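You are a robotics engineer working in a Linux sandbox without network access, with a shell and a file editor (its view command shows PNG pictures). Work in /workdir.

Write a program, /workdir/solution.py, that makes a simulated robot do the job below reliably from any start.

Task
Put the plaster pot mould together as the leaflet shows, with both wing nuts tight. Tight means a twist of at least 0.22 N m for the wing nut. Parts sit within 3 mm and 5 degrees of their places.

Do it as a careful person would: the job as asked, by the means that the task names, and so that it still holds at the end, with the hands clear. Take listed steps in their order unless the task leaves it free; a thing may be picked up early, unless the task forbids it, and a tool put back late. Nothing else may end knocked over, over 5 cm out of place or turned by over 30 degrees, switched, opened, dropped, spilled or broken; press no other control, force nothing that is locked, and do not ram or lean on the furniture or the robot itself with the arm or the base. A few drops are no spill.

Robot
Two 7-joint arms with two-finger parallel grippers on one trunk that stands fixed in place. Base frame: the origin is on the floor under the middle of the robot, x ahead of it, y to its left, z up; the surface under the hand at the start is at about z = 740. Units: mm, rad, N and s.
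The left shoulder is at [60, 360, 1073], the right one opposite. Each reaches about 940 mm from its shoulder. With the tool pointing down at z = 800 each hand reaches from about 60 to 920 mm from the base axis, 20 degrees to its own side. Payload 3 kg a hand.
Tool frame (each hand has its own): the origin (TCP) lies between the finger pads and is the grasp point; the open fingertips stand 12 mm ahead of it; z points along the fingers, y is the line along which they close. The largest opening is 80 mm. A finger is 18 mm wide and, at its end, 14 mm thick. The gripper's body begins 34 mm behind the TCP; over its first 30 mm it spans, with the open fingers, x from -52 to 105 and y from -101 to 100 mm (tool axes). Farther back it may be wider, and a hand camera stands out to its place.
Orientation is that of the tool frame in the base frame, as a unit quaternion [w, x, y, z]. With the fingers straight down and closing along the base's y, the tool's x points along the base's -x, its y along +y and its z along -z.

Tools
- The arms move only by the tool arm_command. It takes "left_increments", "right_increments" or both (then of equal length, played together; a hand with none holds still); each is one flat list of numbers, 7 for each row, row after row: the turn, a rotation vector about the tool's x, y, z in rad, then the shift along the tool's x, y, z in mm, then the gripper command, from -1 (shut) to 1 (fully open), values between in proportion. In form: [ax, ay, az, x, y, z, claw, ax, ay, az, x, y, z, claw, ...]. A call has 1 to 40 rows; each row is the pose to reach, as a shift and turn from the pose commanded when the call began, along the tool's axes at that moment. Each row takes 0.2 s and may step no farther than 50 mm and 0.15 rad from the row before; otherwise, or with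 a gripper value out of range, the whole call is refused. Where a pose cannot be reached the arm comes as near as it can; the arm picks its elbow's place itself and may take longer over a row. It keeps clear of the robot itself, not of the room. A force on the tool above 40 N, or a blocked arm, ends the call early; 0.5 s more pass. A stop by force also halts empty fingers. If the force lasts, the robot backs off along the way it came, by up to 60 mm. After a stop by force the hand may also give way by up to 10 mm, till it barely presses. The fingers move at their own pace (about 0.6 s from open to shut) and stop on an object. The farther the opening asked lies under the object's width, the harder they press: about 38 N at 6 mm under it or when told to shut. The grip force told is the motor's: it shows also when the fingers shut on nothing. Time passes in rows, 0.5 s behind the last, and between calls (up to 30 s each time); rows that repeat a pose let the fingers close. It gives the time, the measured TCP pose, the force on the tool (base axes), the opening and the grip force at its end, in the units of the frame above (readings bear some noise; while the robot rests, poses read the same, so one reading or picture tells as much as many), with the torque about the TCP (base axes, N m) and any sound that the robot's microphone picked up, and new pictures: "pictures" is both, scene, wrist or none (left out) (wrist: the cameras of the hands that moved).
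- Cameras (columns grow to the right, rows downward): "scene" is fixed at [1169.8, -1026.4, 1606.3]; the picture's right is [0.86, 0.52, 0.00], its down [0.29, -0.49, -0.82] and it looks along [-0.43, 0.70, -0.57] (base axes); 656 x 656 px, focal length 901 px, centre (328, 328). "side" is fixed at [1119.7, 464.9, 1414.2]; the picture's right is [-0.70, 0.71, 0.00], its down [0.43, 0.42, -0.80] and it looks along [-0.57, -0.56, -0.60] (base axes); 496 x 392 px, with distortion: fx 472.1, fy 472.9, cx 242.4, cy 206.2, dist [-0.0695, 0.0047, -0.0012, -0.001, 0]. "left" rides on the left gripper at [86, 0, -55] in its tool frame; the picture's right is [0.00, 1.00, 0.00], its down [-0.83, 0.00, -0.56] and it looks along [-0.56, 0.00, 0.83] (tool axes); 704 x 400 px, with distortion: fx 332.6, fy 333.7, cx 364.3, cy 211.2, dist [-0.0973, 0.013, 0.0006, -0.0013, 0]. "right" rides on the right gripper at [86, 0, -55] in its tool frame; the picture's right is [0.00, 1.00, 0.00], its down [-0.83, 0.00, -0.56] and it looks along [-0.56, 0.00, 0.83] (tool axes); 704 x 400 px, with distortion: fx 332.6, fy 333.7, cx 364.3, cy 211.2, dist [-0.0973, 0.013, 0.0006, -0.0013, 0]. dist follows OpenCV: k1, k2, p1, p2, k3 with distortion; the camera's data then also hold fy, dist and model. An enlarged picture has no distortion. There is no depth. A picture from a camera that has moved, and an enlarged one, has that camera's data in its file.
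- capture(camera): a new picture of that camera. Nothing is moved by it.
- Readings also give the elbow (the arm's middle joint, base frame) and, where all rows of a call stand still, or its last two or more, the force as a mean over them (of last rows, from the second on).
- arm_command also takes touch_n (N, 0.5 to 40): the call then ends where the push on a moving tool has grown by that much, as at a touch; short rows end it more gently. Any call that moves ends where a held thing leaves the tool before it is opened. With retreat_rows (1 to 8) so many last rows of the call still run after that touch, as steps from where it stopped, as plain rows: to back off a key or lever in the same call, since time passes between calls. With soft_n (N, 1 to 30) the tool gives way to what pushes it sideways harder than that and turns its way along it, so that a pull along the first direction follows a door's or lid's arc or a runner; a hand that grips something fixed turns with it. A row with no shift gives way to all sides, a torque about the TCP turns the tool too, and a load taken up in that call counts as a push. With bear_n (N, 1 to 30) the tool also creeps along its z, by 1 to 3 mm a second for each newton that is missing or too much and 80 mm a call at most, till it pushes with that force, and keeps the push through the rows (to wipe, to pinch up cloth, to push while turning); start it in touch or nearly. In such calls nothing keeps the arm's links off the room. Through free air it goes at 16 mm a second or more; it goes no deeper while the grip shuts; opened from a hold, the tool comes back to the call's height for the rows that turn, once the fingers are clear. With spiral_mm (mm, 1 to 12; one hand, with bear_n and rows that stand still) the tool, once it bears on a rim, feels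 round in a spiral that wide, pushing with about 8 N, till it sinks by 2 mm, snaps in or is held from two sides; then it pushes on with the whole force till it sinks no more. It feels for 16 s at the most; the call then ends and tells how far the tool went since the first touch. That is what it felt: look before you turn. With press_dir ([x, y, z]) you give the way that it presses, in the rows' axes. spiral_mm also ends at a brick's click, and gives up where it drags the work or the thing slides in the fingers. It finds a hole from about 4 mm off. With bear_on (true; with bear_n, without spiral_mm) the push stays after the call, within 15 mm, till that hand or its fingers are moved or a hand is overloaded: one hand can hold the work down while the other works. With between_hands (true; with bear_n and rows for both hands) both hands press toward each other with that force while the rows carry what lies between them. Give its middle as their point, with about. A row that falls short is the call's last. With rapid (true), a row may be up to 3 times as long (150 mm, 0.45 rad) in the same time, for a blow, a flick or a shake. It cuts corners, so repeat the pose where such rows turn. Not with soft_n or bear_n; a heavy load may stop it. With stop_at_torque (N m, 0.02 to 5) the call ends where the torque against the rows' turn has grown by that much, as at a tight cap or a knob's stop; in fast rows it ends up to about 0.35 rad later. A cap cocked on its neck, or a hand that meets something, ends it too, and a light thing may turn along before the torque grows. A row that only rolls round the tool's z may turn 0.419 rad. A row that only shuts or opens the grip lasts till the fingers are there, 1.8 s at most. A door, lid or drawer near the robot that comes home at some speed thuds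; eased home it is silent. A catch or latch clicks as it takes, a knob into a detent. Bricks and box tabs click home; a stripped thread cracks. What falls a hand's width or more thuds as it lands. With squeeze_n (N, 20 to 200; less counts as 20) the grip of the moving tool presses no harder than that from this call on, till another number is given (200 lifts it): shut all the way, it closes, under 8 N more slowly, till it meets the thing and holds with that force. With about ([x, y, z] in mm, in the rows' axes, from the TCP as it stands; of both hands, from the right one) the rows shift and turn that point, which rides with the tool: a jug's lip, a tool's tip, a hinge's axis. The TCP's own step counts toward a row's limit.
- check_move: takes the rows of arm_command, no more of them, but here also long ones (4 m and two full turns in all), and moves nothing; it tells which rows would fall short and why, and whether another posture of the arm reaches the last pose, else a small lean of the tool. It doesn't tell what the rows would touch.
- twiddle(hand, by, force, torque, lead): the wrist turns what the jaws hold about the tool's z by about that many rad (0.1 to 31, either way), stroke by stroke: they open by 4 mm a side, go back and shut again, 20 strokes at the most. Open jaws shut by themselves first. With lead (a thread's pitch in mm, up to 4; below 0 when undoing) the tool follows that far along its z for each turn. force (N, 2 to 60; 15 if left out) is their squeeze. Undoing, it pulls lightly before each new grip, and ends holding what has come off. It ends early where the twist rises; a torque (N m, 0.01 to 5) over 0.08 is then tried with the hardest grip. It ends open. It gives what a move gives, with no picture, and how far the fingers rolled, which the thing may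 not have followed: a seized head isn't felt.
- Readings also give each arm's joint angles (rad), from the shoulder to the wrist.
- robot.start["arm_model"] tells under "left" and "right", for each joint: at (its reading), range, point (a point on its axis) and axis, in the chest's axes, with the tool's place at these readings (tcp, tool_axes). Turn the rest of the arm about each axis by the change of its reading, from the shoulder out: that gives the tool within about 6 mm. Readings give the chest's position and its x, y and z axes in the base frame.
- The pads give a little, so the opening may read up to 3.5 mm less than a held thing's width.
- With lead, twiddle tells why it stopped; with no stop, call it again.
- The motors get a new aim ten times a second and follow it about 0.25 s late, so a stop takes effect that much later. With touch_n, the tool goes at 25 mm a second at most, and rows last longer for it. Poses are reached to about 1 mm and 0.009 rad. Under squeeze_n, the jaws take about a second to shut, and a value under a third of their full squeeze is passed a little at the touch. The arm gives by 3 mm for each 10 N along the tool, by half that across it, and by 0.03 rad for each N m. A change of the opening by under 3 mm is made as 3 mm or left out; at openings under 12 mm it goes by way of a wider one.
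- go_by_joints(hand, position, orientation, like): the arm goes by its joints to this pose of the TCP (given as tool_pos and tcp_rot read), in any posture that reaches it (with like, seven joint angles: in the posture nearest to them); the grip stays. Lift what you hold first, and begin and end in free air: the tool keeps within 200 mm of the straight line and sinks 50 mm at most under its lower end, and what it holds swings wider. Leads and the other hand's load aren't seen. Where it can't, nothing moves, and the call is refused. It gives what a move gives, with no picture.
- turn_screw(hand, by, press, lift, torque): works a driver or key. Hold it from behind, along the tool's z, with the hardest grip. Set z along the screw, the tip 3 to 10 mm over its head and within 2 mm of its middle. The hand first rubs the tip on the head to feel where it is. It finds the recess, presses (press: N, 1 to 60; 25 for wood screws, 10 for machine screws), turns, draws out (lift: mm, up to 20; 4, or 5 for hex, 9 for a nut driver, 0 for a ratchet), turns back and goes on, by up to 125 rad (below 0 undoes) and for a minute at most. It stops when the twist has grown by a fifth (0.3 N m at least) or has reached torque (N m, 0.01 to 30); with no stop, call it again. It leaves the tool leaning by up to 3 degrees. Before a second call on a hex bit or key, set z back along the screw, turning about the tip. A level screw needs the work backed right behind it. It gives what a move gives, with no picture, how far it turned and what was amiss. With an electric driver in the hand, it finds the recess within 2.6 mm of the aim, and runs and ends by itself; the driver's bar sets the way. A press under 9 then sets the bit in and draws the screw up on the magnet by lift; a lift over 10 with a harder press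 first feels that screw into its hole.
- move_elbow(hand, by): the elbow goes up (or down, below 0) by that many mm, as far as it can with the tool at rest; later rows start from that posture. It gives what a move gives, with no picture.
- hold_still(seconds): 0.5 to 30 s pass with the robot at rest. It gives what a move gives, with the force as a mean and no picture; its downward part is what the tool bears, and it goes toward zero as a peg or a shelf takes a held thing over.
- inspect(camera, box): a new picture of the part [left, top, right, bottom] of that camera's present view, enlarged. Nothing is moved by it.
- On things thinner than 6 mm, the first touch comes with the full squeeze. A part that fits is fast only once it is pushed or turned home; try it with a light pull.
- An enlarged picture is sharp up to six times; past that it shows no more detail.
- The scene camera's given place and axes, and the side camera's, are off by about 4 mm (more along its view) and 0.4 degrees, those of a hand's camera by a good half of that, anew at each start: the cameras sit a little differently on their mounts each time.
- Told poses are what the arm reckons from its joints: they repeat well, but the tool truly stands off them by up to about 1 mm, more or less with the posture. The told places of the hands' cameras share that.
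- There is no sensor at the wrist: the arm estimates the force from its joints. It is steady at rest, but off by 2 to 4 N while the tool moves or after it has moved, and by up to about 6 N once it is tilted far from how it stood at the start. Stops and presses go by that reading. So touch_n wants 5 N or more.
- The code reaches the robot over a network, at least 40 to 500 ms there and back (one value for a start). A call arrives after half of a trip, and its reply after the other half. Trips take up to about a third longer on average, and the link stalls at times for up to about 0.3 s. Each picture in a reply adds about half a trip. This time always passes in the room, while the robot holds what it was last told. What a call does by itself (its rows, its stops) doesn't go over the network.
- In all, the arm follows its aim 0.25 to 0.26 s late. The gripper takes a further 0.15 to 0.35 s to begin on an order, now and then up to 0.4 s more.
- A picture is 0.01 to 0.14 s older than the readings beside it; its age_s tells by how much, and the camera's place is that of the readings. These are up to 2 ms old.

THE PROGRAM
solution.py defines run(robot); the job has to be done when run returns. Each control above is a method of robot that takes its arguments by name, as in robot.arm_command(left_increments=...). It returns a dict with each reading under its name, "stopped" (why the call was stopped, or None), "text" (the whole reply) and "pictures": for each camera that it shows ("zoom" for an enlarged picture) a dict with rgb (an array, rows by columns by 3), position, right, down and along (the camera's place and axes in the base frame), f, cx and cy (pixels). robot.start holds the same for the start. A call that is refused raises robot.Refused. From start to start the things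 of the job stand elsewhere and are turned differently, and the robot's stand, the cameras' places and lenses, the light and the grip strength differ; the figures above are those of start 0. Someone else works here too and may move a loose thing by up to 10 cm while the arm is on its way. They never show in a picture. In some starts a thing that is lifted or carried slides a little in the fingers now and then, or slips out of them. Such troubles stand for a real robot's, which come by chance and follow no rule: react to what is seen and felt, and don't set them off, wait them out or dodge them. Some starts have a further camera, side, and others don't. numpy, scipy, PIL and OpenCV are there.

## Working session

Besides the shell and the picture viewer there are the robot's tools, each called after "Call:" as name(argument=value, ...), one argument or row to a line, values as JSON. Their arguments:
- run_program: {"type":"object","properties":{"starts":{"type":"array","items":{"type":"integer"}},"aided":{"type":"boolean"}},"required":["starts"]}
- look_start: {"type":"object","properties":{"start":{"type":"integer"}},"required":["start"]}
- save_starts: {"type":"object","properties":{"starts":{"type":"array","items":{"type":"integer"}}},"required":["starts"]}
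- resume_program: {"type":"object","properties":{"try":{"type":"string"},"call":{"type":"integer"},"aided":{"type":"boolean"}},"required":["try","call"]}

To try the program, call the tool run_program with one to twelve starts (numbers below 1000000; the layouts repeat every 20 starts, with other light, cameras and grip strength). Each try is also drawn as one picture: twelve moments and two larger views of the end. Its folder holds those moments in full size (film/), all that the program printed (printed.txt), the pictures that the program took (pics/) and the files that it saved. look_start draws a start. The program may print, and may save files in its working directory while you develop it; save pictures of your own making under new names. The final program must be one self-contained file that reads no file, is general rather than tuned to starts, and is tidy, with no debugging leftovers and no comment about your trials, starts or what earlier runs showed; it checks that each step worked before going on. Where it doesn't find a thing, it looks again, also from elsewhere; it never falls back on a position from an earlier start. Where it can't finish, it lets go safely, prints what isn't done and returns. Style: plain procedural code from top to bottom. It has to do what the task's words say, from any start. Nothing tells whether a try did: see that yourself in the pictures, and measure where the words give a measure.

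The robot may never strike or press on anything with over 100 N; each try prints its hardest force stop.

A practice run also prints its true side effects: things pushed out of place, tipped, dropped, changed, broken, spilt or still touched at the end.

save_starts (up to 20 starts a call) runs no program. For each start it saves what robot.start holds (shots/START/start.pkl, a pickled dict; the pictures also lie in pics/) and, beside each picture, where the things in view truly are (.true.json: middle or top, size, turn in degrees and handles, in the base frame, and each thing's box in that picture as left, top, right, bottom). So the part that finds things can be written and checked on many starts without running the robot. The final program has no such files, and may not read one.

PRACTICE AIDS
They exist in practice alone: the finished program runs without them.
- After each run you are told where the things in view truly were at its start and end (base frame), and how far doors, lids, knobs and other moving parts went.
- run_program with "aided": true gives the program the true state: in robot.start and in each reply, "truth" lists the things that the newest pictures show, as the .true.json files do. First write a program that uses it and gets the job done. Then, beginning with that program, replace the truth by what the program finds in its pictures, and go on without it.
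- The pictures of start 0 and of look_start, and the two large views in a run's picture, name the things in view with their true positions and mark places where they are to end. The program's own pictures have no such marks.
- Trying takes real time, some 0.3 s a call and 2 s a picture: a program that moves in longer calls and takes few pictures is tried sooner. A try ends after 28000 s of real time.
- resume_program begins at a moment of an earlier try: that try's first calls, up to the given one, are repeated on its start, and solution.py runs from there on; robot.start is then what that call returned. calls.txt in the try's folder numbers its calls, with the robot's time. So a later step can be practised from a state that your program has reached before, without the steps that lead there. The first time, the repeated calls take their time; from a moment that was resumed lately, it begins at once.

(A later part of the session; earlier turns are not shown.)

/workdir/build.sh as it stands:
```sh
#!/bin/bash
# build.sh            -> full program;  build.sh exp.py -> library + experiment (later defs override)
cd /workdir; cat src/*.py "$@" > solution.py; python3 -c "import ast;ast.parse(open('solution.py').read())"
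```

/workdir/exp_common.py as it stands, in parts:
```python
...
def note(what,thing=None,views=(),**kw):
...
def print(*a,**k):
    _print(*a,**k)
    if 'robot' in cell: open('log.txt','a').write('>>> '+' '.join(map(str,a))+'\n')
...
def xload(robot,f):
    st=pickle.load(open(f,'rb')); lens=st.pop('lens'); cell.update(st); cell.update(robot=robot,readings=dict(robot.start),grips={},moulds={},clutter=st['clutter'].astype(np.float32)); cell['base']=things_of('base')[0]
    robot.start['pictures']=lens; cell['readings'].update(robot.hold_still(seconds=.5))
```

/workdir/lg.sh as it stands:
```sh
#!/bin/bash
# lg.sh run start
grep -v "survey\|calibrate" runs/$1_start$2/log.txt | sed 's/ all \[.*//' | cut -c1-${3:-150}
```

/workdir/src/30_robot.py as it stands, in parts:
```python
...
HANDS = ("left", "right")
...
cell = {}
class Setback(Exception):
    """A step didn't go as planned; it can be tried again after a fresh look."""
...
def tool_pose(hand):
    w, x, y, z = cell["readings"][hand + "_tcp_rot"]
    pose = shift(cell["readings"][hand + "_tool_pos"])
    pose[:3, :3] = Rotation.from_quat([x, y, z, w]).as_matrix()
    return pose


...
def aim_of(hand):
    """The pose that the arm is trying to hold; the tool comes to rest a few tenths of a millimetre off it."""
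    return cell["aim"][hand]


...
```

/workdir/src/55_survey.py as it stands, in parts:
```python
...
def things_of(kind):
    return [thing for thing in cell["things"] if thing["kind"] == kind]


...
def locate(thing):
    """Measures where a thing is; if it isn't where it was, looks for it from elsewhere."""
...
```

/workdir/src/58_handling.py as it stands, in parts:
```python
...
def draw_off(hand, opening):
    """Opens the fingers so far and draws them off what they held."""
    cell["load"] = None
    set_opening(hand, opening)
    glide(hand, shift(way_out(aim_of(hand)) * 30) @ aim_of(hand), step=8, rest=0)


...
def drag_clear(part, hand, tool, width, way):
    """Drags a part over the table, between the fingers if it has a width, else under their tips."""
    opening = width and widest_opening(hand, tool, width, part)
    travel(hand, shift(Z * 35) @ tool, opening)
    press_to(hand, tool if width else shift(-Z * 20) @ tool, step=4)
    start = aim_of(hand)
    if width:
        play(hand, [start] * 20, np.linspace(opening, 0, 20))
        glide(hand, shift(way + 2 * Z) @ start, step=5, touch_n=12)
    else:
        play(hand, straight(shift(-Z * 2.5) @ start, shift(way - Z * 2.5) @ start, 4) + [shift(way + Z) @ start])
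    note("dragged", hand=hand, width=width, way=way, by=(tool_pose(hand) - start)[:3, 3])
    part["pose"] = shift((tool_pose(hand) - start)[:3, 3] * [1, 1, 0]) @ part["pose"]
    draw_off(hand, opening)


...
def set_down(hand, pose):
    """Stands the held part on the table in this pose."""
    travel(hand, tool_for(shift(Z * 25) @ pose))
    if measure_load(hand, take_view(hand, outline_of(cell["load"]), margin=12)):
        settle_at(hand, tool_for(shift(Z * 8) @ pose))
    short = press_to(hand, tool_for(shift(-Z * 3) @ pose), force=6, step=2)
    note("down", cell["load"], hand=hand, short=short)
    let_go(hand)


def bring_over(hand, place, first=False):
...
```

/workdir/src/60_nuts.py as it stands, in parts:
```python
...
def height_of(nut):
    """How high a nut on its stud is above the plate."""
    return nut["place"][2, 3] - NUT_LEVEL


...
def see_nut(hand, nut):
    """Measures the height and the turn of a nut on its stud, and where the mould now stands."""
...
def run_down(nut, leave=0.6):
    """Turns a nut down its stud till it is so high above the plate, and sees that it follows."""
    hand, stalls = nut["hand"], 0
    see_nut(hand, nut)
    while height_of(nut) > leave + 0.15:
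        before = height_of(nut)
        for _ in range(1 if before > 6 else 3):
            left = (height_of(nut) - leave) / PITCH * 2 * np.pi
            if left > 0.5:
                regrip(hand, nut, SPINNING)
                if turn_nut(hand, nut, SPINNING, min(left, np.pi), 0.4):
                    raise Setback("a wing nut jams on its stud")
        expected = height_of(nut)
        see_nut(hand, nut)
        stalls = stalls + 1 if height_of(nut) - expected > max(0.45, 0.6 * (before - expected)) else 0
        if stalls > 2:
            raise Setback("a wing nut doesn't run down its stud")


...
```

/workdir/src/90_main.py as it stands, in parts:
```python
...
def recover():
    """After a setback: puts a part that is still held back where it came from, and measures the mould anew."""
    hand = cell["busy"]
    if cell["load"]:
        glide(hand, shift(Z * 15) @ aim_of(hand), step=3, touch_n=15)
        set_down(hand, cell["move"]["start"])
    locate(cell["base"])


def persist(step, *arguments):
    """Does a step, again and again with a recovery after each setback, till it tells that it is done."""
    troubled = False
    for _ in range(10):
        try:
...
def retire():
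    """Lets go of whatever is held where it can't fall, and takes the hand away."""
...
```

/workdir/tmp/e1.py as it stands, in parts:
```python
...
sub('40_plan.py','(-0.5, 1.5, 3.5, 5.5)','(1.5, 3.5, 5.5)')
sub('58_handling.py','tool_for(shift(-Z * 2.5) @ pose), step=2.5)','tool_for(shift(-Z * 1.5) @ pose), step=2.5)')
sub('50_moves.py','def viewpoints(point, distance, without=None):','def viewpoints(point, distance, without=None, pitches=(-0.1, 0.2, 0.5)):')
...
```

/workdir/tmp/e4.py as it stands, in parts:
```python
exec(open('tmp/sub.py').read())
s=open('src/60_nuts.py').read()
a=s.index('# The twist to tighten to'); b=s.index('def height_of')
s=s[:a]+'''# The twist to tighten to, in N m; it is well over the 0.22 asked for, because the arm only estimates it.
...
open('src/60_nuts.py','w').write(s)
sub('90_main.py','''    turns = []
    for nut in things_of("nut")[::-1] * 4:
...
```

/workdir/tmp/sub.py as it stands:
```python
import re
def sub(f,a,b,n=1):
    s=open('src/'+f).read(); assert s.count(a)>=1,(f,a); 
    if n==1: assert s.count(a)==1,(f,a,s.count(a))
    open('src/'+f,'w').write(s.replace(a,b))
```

```bash
cd /workdir && python3 - <<'E'
exec(open('tmp/sub.py').read())
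sub('58_handling.py','''    start = aim_of(hand)
    if width:
''','''    start = aim_of(hand)
    if start[2, 3] > tool[2, 3] + 6:
        draw_off(hand, opening)
        raise Setback(f"the fingers don't get down to the {part['kind']}")
    if width:
''')
sub('58_handling.py','''    note("down", cell["load"], hand=hand, short=short)
''','''    note("down", cell["load"], hand=hand, short=short)
    if short > 16:
        raise Setback("something is in the way on the table")
''')
sub('90_main.py','''    """After a setback: puts a part that is still held back where it came from, and measures the mould anew."""''',
'''    """After a setback: puts a part that is still held back where it came from, and measures the large things anew."""''')
sub('90_main.py','''    locate(cell["base"])


def persist''','''    locate(cell["base"])
    for part in things_of("foot") + things_of("side") + things_of("plate"):
        if "place" not in part:
            locate(part)


def persist''')
sub('60_nuts.py','''    hand, stalls = nut["hand"], 0
    see_nut(hand, nut)
''','''    hand, stalls, expected = nut["hand"], 0, height_of(nut)
    see_nut(hand, nut)
    if height_of(nut) < expected - 4:
        del nut["place"]
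        raise Setback("a wing nut has slipped past its thread")
''')
E
cat > exp_d.py <<'E'


def run(robot):
    t=robot.start['t']
    f=min({972:'049_start35/state170',842:'049_start45/state113',453:'049_start56/state087'}.items(),key=lambda kv:abs(kv[0]-t))[1]
    xload(robot,'/workdir/runs/%s.pkl'%f); cell['quiet']=False
    for h in HANDS: cell['aim'][h]=tool_pose(h)
    try:
        for p in things_of('pin'):
            if 'place' not in p: persist(advance,p)
    except Unfinished as e: print(e)
    retire()
E
./build.sh exp_common.py exp_d.py; grep checkpoint runs/049_start45/log.txt | tail -2; grep checkpoint runs/049_start56/log.txt | grep t453;  wc -l runs/049_start35/calls.txt; sed -n 457,461p runs/049_start35/calls.txt | cut -c1-100
```

```text
101 t763 checkpoint advance calls 537
113 t842 checkpoint advance calls 561
87 t453 checkpoint advance calls 256
557 runs/049_start35/calls.txt
457 967.9 s inspect
458 972.1 s arm_command
459 972.3 s inspect
460 975.7 s arm_command
461 975.9 s inspect
```

Call:
resume_program(
  try="049_start56",
  call=256,
)

```text
start 56: the program ran to its end; ended at 836 s after 177 calls; force stops 0; side effects: none; picture: runs/050_start56/film.png
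truly, at the start (base frame, mm): mould base middle [691.0, 52.0, 794.0], turned -30.0 degrees; plaster foot piece middle [705.0, 300.0, 763.0], turned -90.0 degrees; drain pin middle [602.0, 285.0, 764.0], turned -4.0 degrees; plaster side piece middle [785.0, 300.0, 775.0], turned 90.0 degrees; drain pin middle [740.0, 410.0, 755.0], turned -95.0 degrees; plaster side piece middle [666.0, -268.0, 775.0], turned -166.0 degrees; pouring plate middle [785.0, -210.0, 767.0], turned -90.0 degrees; wing nut middle [531.0, -192.0, 751.0], turned -102.0 degrees; wing nut middle [635.0, -140.0, 760.0], turned 0.0 degrees; ware board middle [710.0, 300.0, 752.0], turned -90.0 degrees; ware board middle [710.0, -210.0, 750.0], turned -90.0 degrees
truly, at the end (base frame, mm): mould base middle [683.0, 59.0, 794.0], turned -29.0 degrees; plaster foot piece middle [683.0, 59.0, 774.0], turned -29.0 degrees; drain pin middle [704.0, 47.0, 785.0], turned 154.0 degrees; plaster side piece middle [785.0, 300.0, 775.0], turned 90.0 degrees; drain pin middle [662.0, 71.0, 785.0], turned 9.0 degrees; plaster side piece middle [666.0, -268.0, 775.0], turned -166.0 degrees; pouring plate middle [785.0, -210.0, 767.0], turned -90.0 degrees; wing nut middle [613.0, 98.0, 859.0], turned 63.0 degrees; wing nut middle [635.0, -140.0, 760.0], turned 0.0 degrees; tea towel middle [683.0, -504.0, 758.0], its own corners [[676.0, -490.0, 741.0], [630.0, -596.0, 745.0], [639.0, -589.0, 754.0], [792.0, -428.0, 741.0]], 30% lying open; pink mailer left inner wall middle [460.0, -693.0, 741.0], turned to 0.0 degrees (shut 90.0, open 0.0); pink mailer left wall top middle [460.0, -728.0, 741.0], turned to 0.0 degrees (shut 90.0, open 0.0); pink mailer left outer wall middle [460.0, -764.0, 741.0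], turned to -0.0 degrees (shut 90.0, open 0.0)
truly, parts that move: pink mailer left inner wall turns from 90 (shut) to 0 (open) degrees: 0 at the start, 0 to 0 on the way, 0 at the end; pink mailer left wall top turns from 90 (shut) to 0 (open) degrees: 0 at the start, 0 to 0 on the way, 0 at the end; pink mailer left outer wall turns from 90 (shut) to 0 (open) degrees: -0 at the start, -0 to -0 on the way, -0 at the end
Trying again: the pin slipped out of the fingers.
```

```bash
cd /workdir; ./lg.sh 050 56 140 | grep -v TRUE | head -70; tail -5 solution.py
```

```text
87 t454 checkpoint advance calls 256
88 t465 close pin [659.59 81.19 781.96] yaw 14.3 lean 2.0 shown 0.1
89 t465 close pin [650.02 60.75 755.5 ] yaw -101.6 lean 33.3 shown 0.4
90 t483 candidate pin [636.95 23.33 758.15] yaw -83.1 lean 0.6 merit 1.22
91 t494 close pin [635.54 22.95 788.88] yaw 17.6 lean 179.2 shown 0.48
92 t494 plan l w12 g[-12. 0. 14.] pitch 60>-30 roll -0.4>0.1 stop [ 490. -225. 746.] lean 90
93 t504 refit pin [635.34 23.78 788.28] yaw 63.8 lean 179.3 q 0.4 by [-0.2 0.84 0.17]
94 t510 gripped p [630.4 13.6 773.6] F [-0.6 0.1 0.5] Tz 0.33 gap 10.8 short 0.18 width 12
95 t515 refit pin [ 490.21 -224. 769.76] yaw -175.0 lean 90.0 q 0.44 by [ 0.11 0.87 -0.06]
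96 t520 down pin [ 490.67 -225.62 745.93] yaw -22.2 lean 89.9 p [ 490.6 -241.1 757.4] F [-1. -1.6 7.5] Tz -0.01 gap 10.8 short 3.09
97 t523 checkpoint advance calls 285
98 t532 close pin [ 490.35 -227.48 746.09] yaw 152.4 lean 91.4 shown 0.55
99 t540 plan r w12 g[ 9. 0. 30.] pitch 46>-45 roll 2.2>-1.2 FINAL [662. 70. 770.] lean 0
100 t545 refit pin [ 490.51 -225.42 746.69] yaw -90.3 lean 91.4 q 0.61 by [ 0.15 2.06 -0.02]
101 t552 gripped p [ 490.1 -256.1 755.5] F [-0.7 1.1 1.5] Tz 0.00 gap 10.3 short 0.24 width 12
>>> Trying again: the pin slipped out of the fingers.
102 t555 checkpoint advance calls 301
103 t564 close base [682.16 58.91 738.21] yaw -29.3 lean 0.0 shown 0.7
104 t572 close side [ 662.52 -254.64 747.37] yaw -166.2 lean 0.3 shown 0.83
105 t587 close side [800.63 299.81 749.05] yaw 89.9 lean 0.5 shown 0.84
106 t599 close plate [ 784.78 -209.6 759.54] yaw -89.7 lean 0.4 shown 0.87
107 t607 close pin [ 497.27 -225.45 740.28] yaw -110.7 lean 1.7 shown 0.01
108 t607 close pin [ 478.1 -208.03 746.52] yaw 73.2 lean 41.7 shown 0.01
109 t625 candidate pin [ 517.48 -287.55 746.41] yaw -78.7 lean 92.7 merit 1.18
110 t634 close pin [ 518.35 -288.15 745.31] yaw -17.9 lean 91.2 shown 0.57
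111 t634 plan r w12 g[ 9. 0. 30.] pitch 46>-45 roll -0.4>-1.2 FINAL [661. 71. 769.] lean 0
112 t640 refit pin [ 518.41 -288.96 746.54] yaw 99.5 lean 91.2 q 0.58 by [ 0.06 -0.81 -0.05]
113 t645 gripped p [ 513.8 -258.3 755.6] F [ 0.8 -0.7 3.8] Tz -0.19 gap 10.3 short 0.52 width 12
114 t651 elbow p [668. 64.4 884.3] F [ 0.3 -2. 0.7] Tz -0.12 gap 10.3 drop 50.42 q [-0.07 1.39 1.13 0.94 -0.36 1.43 -1.75]
115 t652 raised p [668. 63.9 884.5] F [ 1.7 -0.6 0.7] Tz 0.03 gap 10.3 q [ 0.15 1.14 0.54 0.96 0.25 1.4 -1.98] s None
116 t652 refit pin [660.64 71.15 853.87] yaw -44.0 lean 0.4 q 0.43 by [-0.11 0.46 0.41]
117 t652 mould base [682.51 58.38 739.34] yaw -29.5 lean 0.1 q 0.84 by [ 0.35 -0.53 1.13]
118 t655 refit pin [662.04 69.66 787.65] yaw -44.5 lean 1.2 q 0.51 by [ 0.6 -0.91 0.05]
119 t655 mould base [682.06 59.05 739.49] yaw -29.5 lean 0.1 q 0.6 by [-0.45 0.67 0.15]
120 t659 touch p [668.2 63.3 801.9] F [1.1 0.8 1.3] Tz 0.07 gap 10.3 off [ 0.22 -0.52 1.71]
121 t664 refit pin [661.16 71.01 787.8 ] yaw -44.9 lean 0.8 q 0.49 by [ 0.08 0.07 -0.1 ]
122 t664 mould base [681.71 58.96 739.43] yaw -29.3 lean 0.1 q 0.65 by [-0.35 -0.09 -0.06]
123 t668 touch p [668.6 63.8 801.8] F [2. 0. 2.6] Tz 0.01 gap 10.3 off [ 1.07 -0.09 1.54]
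124 t679 refit pin [661.24 71. 768.82] yaw -44.1 lean 1.1 q 0.53 by [-0.61 0.34 -2.42]
125 t679 mould base [682.33 59.28 738.51] yaw -29.3 lean 0.2 q 0.59 by [ 0.62 0.31 -0.92]
126 t679 sits pin [661.24 71. 768.82] yaw -44.1 lean 1.1 off [-0.04 -0.22 0.04] share 0.28
127 t679 checkpoint advance calls 363
128 t690 close pin [709.57 37.82 779.91] yaw 97.3 lean 8.9 shown 0.1
129 t690 close pin [713.32 54.04 753.26] yaw 147.7 lean 25.7 shown 0.38
130 t711 candidate pin [776.13 188.01 746.58] yaw 26.7 lean 91.5 merit 1.08
131 t722 close pin [774.91 191.73 746.61] yaw -71.1 lean 92.2 shown 0.48
132 t738 dragged p [783.2 113. 756.9] F [-1.7 2.6 0.1] Tz -0.03 gap 16.8 width 30.55 way [ 26.79 -64.67 0. ] by [ 27. -64.62 1.7 ]
133 t741 checkpoint advance calls 385
134 t748 close pin [806.88 125.12 745.71] yaw -91.9 lean 91.1 shown 0.51
135 t748 plan l w12 g[-9. 0. 22.] pitch 9>7 roll -2.1>1.0 stop [437. 18. 746.] lean 90
136 t756 refit pin [807.22 125.11 746.4 ] yaw -5.6 lean 91.2 q 0.45 by [ 0.34 -0.01 -0.13]
137 t762 gripped p [785. 127.5 755.7] F [1.8 0.4 0.9] Tz 0.01 gap 10.8 short 0.55 width 12
138 t770 refit pin [436.12 17.23 771.2 ] yaw 151.3 lean 92.0 q 0.58 by [-1.05 0.33 0.01]
139 t775 down pin [437.44 17.55 745.54] yaw -9.6 lean 89.9 p [457.3 6.1 756. ] F [-0.3 -1.2 1.3] Tz 0.10 gap 10.8 short 2.63
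140 t778 checkpoint advance calls 404
141 t788 close pin [438.34 17.23 746.77] yaw 140.2 lean 91.6 shown 0.53
142 t793 plan r w12 g[11. 0. 29.] pitch 39>-52 roll 1.8>-0.2 FINAL [703. 48. 769.] lean 0
143 t798 refit pin [437.47 18.18 746.78] yaw -30.4 lean 91.6 q 0.53 by [-0.88 0.95 -0.04]
144 t803 gripped p [463.1 3.5 756.6] F [ 1.7 -0.1 2.2] Tz 0.10 gap 10.3 short 0.25 width 12
145 t810 elbow p [700.9 36.8 883.8] F [-0.9 1. 0.2] Tz -0.06 gap 10.3 drop 35.95 q [-0.21 0.96 0.88 1.73 0.6 0.19 -1.67]
146 t812 raised p [700.9 37.2 883.3] F [-1. 2.5 -0.1] Tz -0.21 gap 10.3 q [ 0.07 0.8 0.54 1.66 1.13 0.38 -1.97] s None
147 t812 refit pin [704.03 47.89 853.89] yaw -104.5 lean 0.3 q 0.61 by [ 0.15 0.86 -0.66]
148 t812 mould base [682.64 59.1 739.69] yaw -29.4 lean 0.1 q 0.77 by [ 0.31 -0.18 1.18]
149 t814 refit pin [703.55 47.68 788.16] yaw -104.5 lean 1.0 q 0.6 by [0.32 0.58 0.26]
150 t814 mould base [683.09 59.52 739.46] yaw -29.7 lean 0.1 q 0.69 by [ 0.45 0.42 -0.23]
151 t818 touch p [701. 36.5 798.6] F [-1.4 1.4 4.5] Tz -0.06 gap 10.3 off [ 0.15 0.12 -0.39]
152 t830 refit pin [703.21 47.2 769.43] yaw -104.4 lean 1.7 q 0.54 by [-0.82 -0.58 0.02]
153 t830 mould base [682.41 58.72 739.45] yaw -29.3 lean 0.3 q 0.67 by [-0.68 -0.8 -0.01]
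154 t830 sits pin [703.21 47.2 769.43] yaw -104.4 lean 1.7 off [-0.01 -0.22 -0.33] share 0.42
    try:
        for p in things_of('pin'):
            if 'place' not in p: persist(advance,p)
    except Unfinished as e: print(e)
    retire()
```

Call:
resume_program(
  try="049_start35",
  call=459,
)

```text
start 35: the program ran to its end; ended at 1064 s after 39 calls; force stops 0; side effects: none; picture: runs/051_start35/film.png
truly, at the start (base frame, mm): mould base middle [665.0, -27.0, 794.0], turned -180.0 degrees; plaster foot piece middle [639.0, 243.0, 763.0], turned -85.0 degrees; drain pin middle [662.0, 340.0, 764.0], turned 16.0 degrees; plaster side piece middle [719.0, 250.0, 775.0], turned 95.0 degrees; drain pin middle [681.0, 164.0, 764.0], turned 89.0 degrees; plaster side piece middle [632.0, -196.0, 775.0], turned -108.0 degrees; pouring plate middle [735.0, -260.0, 767.0], turned -90.0 degrees; wing nut middle [541.0, -223.0, 760.0], turned -76.0 degrees; wing nut middle [543.0, -401.0, 751.0], turned -177.0 degrees; ware board middle [644.0, 244.0, 752.0], turned -85.0 degrees; ware board middle [660.0, -260.0, 750.0], turned -90.0 degrees; tea towel middle [633.0, -554.0, 758.0], its own corners [[626.0, -541.0, 741.0], [580.0, -646.0, 745.0], [589.0, -639.0, 754.0], [741.0, -478.0, 741.0]], 30% lying open
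truly, at the end (base frame, mm): mould base middle [663.0, -30.0, 794.0], turned -179.0 degrees; plaster foot piece middle [663.0, -29.0, 774.0], turned 1.0 degrees; drain pin middle [687.0, -29.0, 785.0], turned -72.0 degrees; plaster side piece middle [559.0, 147.0, 762.0], turned 88.0 degrees; drain pin middle [639.0, -30.0, 785.0], turned 175.0 degrees; plaster side piece middle [632.0, -196.0, 775.0], turned -108.0 degrees; pouring plate middle [735.0, -260.0, 767.0], turned -90.0 degrees; wing nut middle [541.0, -223.0, 760.0], turned -76.0 degrees; wing nut middle [583.0, -31.0, 859.0], turned -148.0 degrees; tea towel middle [633.0, -554.0, 758.0], its own corners [[626.0, -541.0, 741.0], [580.0, -646.0, 745.0], [589.0, -639.0, 754.0], [741.0, -478.0, 741.0]], 30% lying open; pink mailer left inner wall middle [410.0, -743.0, 741.0], turned to 0.0 degrees (shut 90.0, open 0.0); pink mailer left wall top middle [410.0, -778.0, 741.0], turned to 0.0 degrees (shut 90.0, open 0.0)
truly, parts that move: pink mailer left inner wall turns from 90 (shut) to 0 (open) degrees: 0 at the start, 0 to 0 on the way, 0 at the end; pink mailer left wall top turns from 90 (shut) to 0 (open) degrees: 0 at the start, 0 to 0 on the way, 0 at the end; pink mailer left back ear turns from 90 (shut) to 0 (open) degrees: 0 at the start, 0 to 0 on the way, 0 at the end; pink mailer left outer wall turns from 90 (shut) to 0 (open) degrees: -0 at the start, -0 to -0 on the way, -0 at the end; pink mailer left lid wing turns from 90 (shut) to 0 (open) degrees: 0 at the start, 0 to 0 on the way, 0 at the end
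```

Call:
resume_program(
  try="049_start45",
  call=561,
)

```text
start 45: the program ran to its end; ended at 1066 s after 94 calls; force stops 0; side effects: none; picture: runs/052_start45/film.png
truly, at the start (base frame, mm): mould base middle [650.0, 60.0, 794.0], turned -37.0 degrees; plaster foot piece middle [655.0, 300.0, 763.0], turned -90.0 degrees; drain pin middle [541.0, 337.0, 764.0], turned -172.0 degrees; plaster side piece middle [757.0, 290.0, 775.0], turned -100.0 degrees; drain pin middle [608.0, 390.0, 764.0], turned 58.0 degrees; plaster side piece middle [552.0, -301.0, 775.0], turned -117.0 degrees; pouring plate middle [734.0, -203.0, 767.0], turned -91.0 degrees; wing nut middle [653.0, -188.0, 760.0], turned -105.0 degrees; wing nut middle [708.0, -345.0, 751.0], turned 145.0 degrees; ware board middle [659.0, -201.0, 750.0], turned -91.0 degrees; ware board middle [660.0, 300.0, 752.0], turned -90.0 degrees; leaflet middle [928.0, 2.0, 873.0], turned -88.0 degrees
truly, at the end (base frame, mm): mould base middle [646.0, 62.0, 794.0], turned -35.0 degrees; plaster foot piece middle [646.0, 62.0, 774.0], turned -35.0 degrees; drain pin middle [627.0, 76.0, 785.0], turned 6.0 degrees; plaster side piece middle [757.0, 290.0, 775.0], turned -100.0 degrees; drain pin middle [666.0, 48.0, 785.0], turned 36.0 degrees; plaster side piece middle [552.0, -301.0, 775.0], turned -117.0 degrees; pouring plate middle [734.0, -203.0, 767.0], turned -91.0 degrees; wing nut middle [653.0, -189.0, 760.0], turned -105.0 degrees; wing nut middle [581.0, 108.0, 859.0], turned -141.0 degrees; tea towel middle [633.0, -504.0, 758.0], its own corners [[626.0, -491.0, 741.0], [580.0, -596.0, 745.0], [589.0, -589.0, 754.0], [741.0, -428.0, 741.0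]], 30% lying open; pink mailer left inner wall middle [410.0, -693.0, 741.0], turned to 0.0 degrees (shut 90.0, open 0.0); pink mailer left wall top middle [410.0, -728.0, 741.0], turned to 0.0 degrees (shut 90.0, open 0.0); ware board middle [660.0, 300.0, 752.0], turned -90.0 degrees; pink mailer left outer wall middle [410.0, -764.0, 741.0], turned to -0.0 degrees (shut 90.0, open 0.0); pink mailer left back ear middle [495.0, -776.0, 741.0], turned to 0.0 degrees (shut 90.0, open 0.0)
truly, parts that move: pink mailer left inner wall turns from 90 (shut) to 0 (open) degrees: 0 at the start, 0 to 0 on the way, 0 at the end; pink mailer left outer wall turns from 90 (shut) to 0 (open) degrees: -0 at the start, -0 to -0 on the way, -0 at the end; pink mailer left back ear turns from 90 (shut) to 0 (open) degrees: 0 at the start, 0 to 0 on the way, 0 at the end; pink mailer left lid wing turns from 90 (shut) to 0 (open) degrees: 0 at the start, 0 to 0 on the way, 0 at the end; pink mailer left front ear turns from 90 (shut) to 0 (open) degrees: -0 at the start, -0 to -0 on the way, -0 at the end; pink mailer left wall top turns from 90 (shut) to 0 (open) degrees: 0 at the start, 0 to 0 on the way, 0 at the end
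```

```bash
cd /workdir && ./build.sh exp_common.py
du -sh runs; df -h /workdir | tail -1
```

```text
24G	runs
/dev/vda        252G   26G   56G  32% /
```

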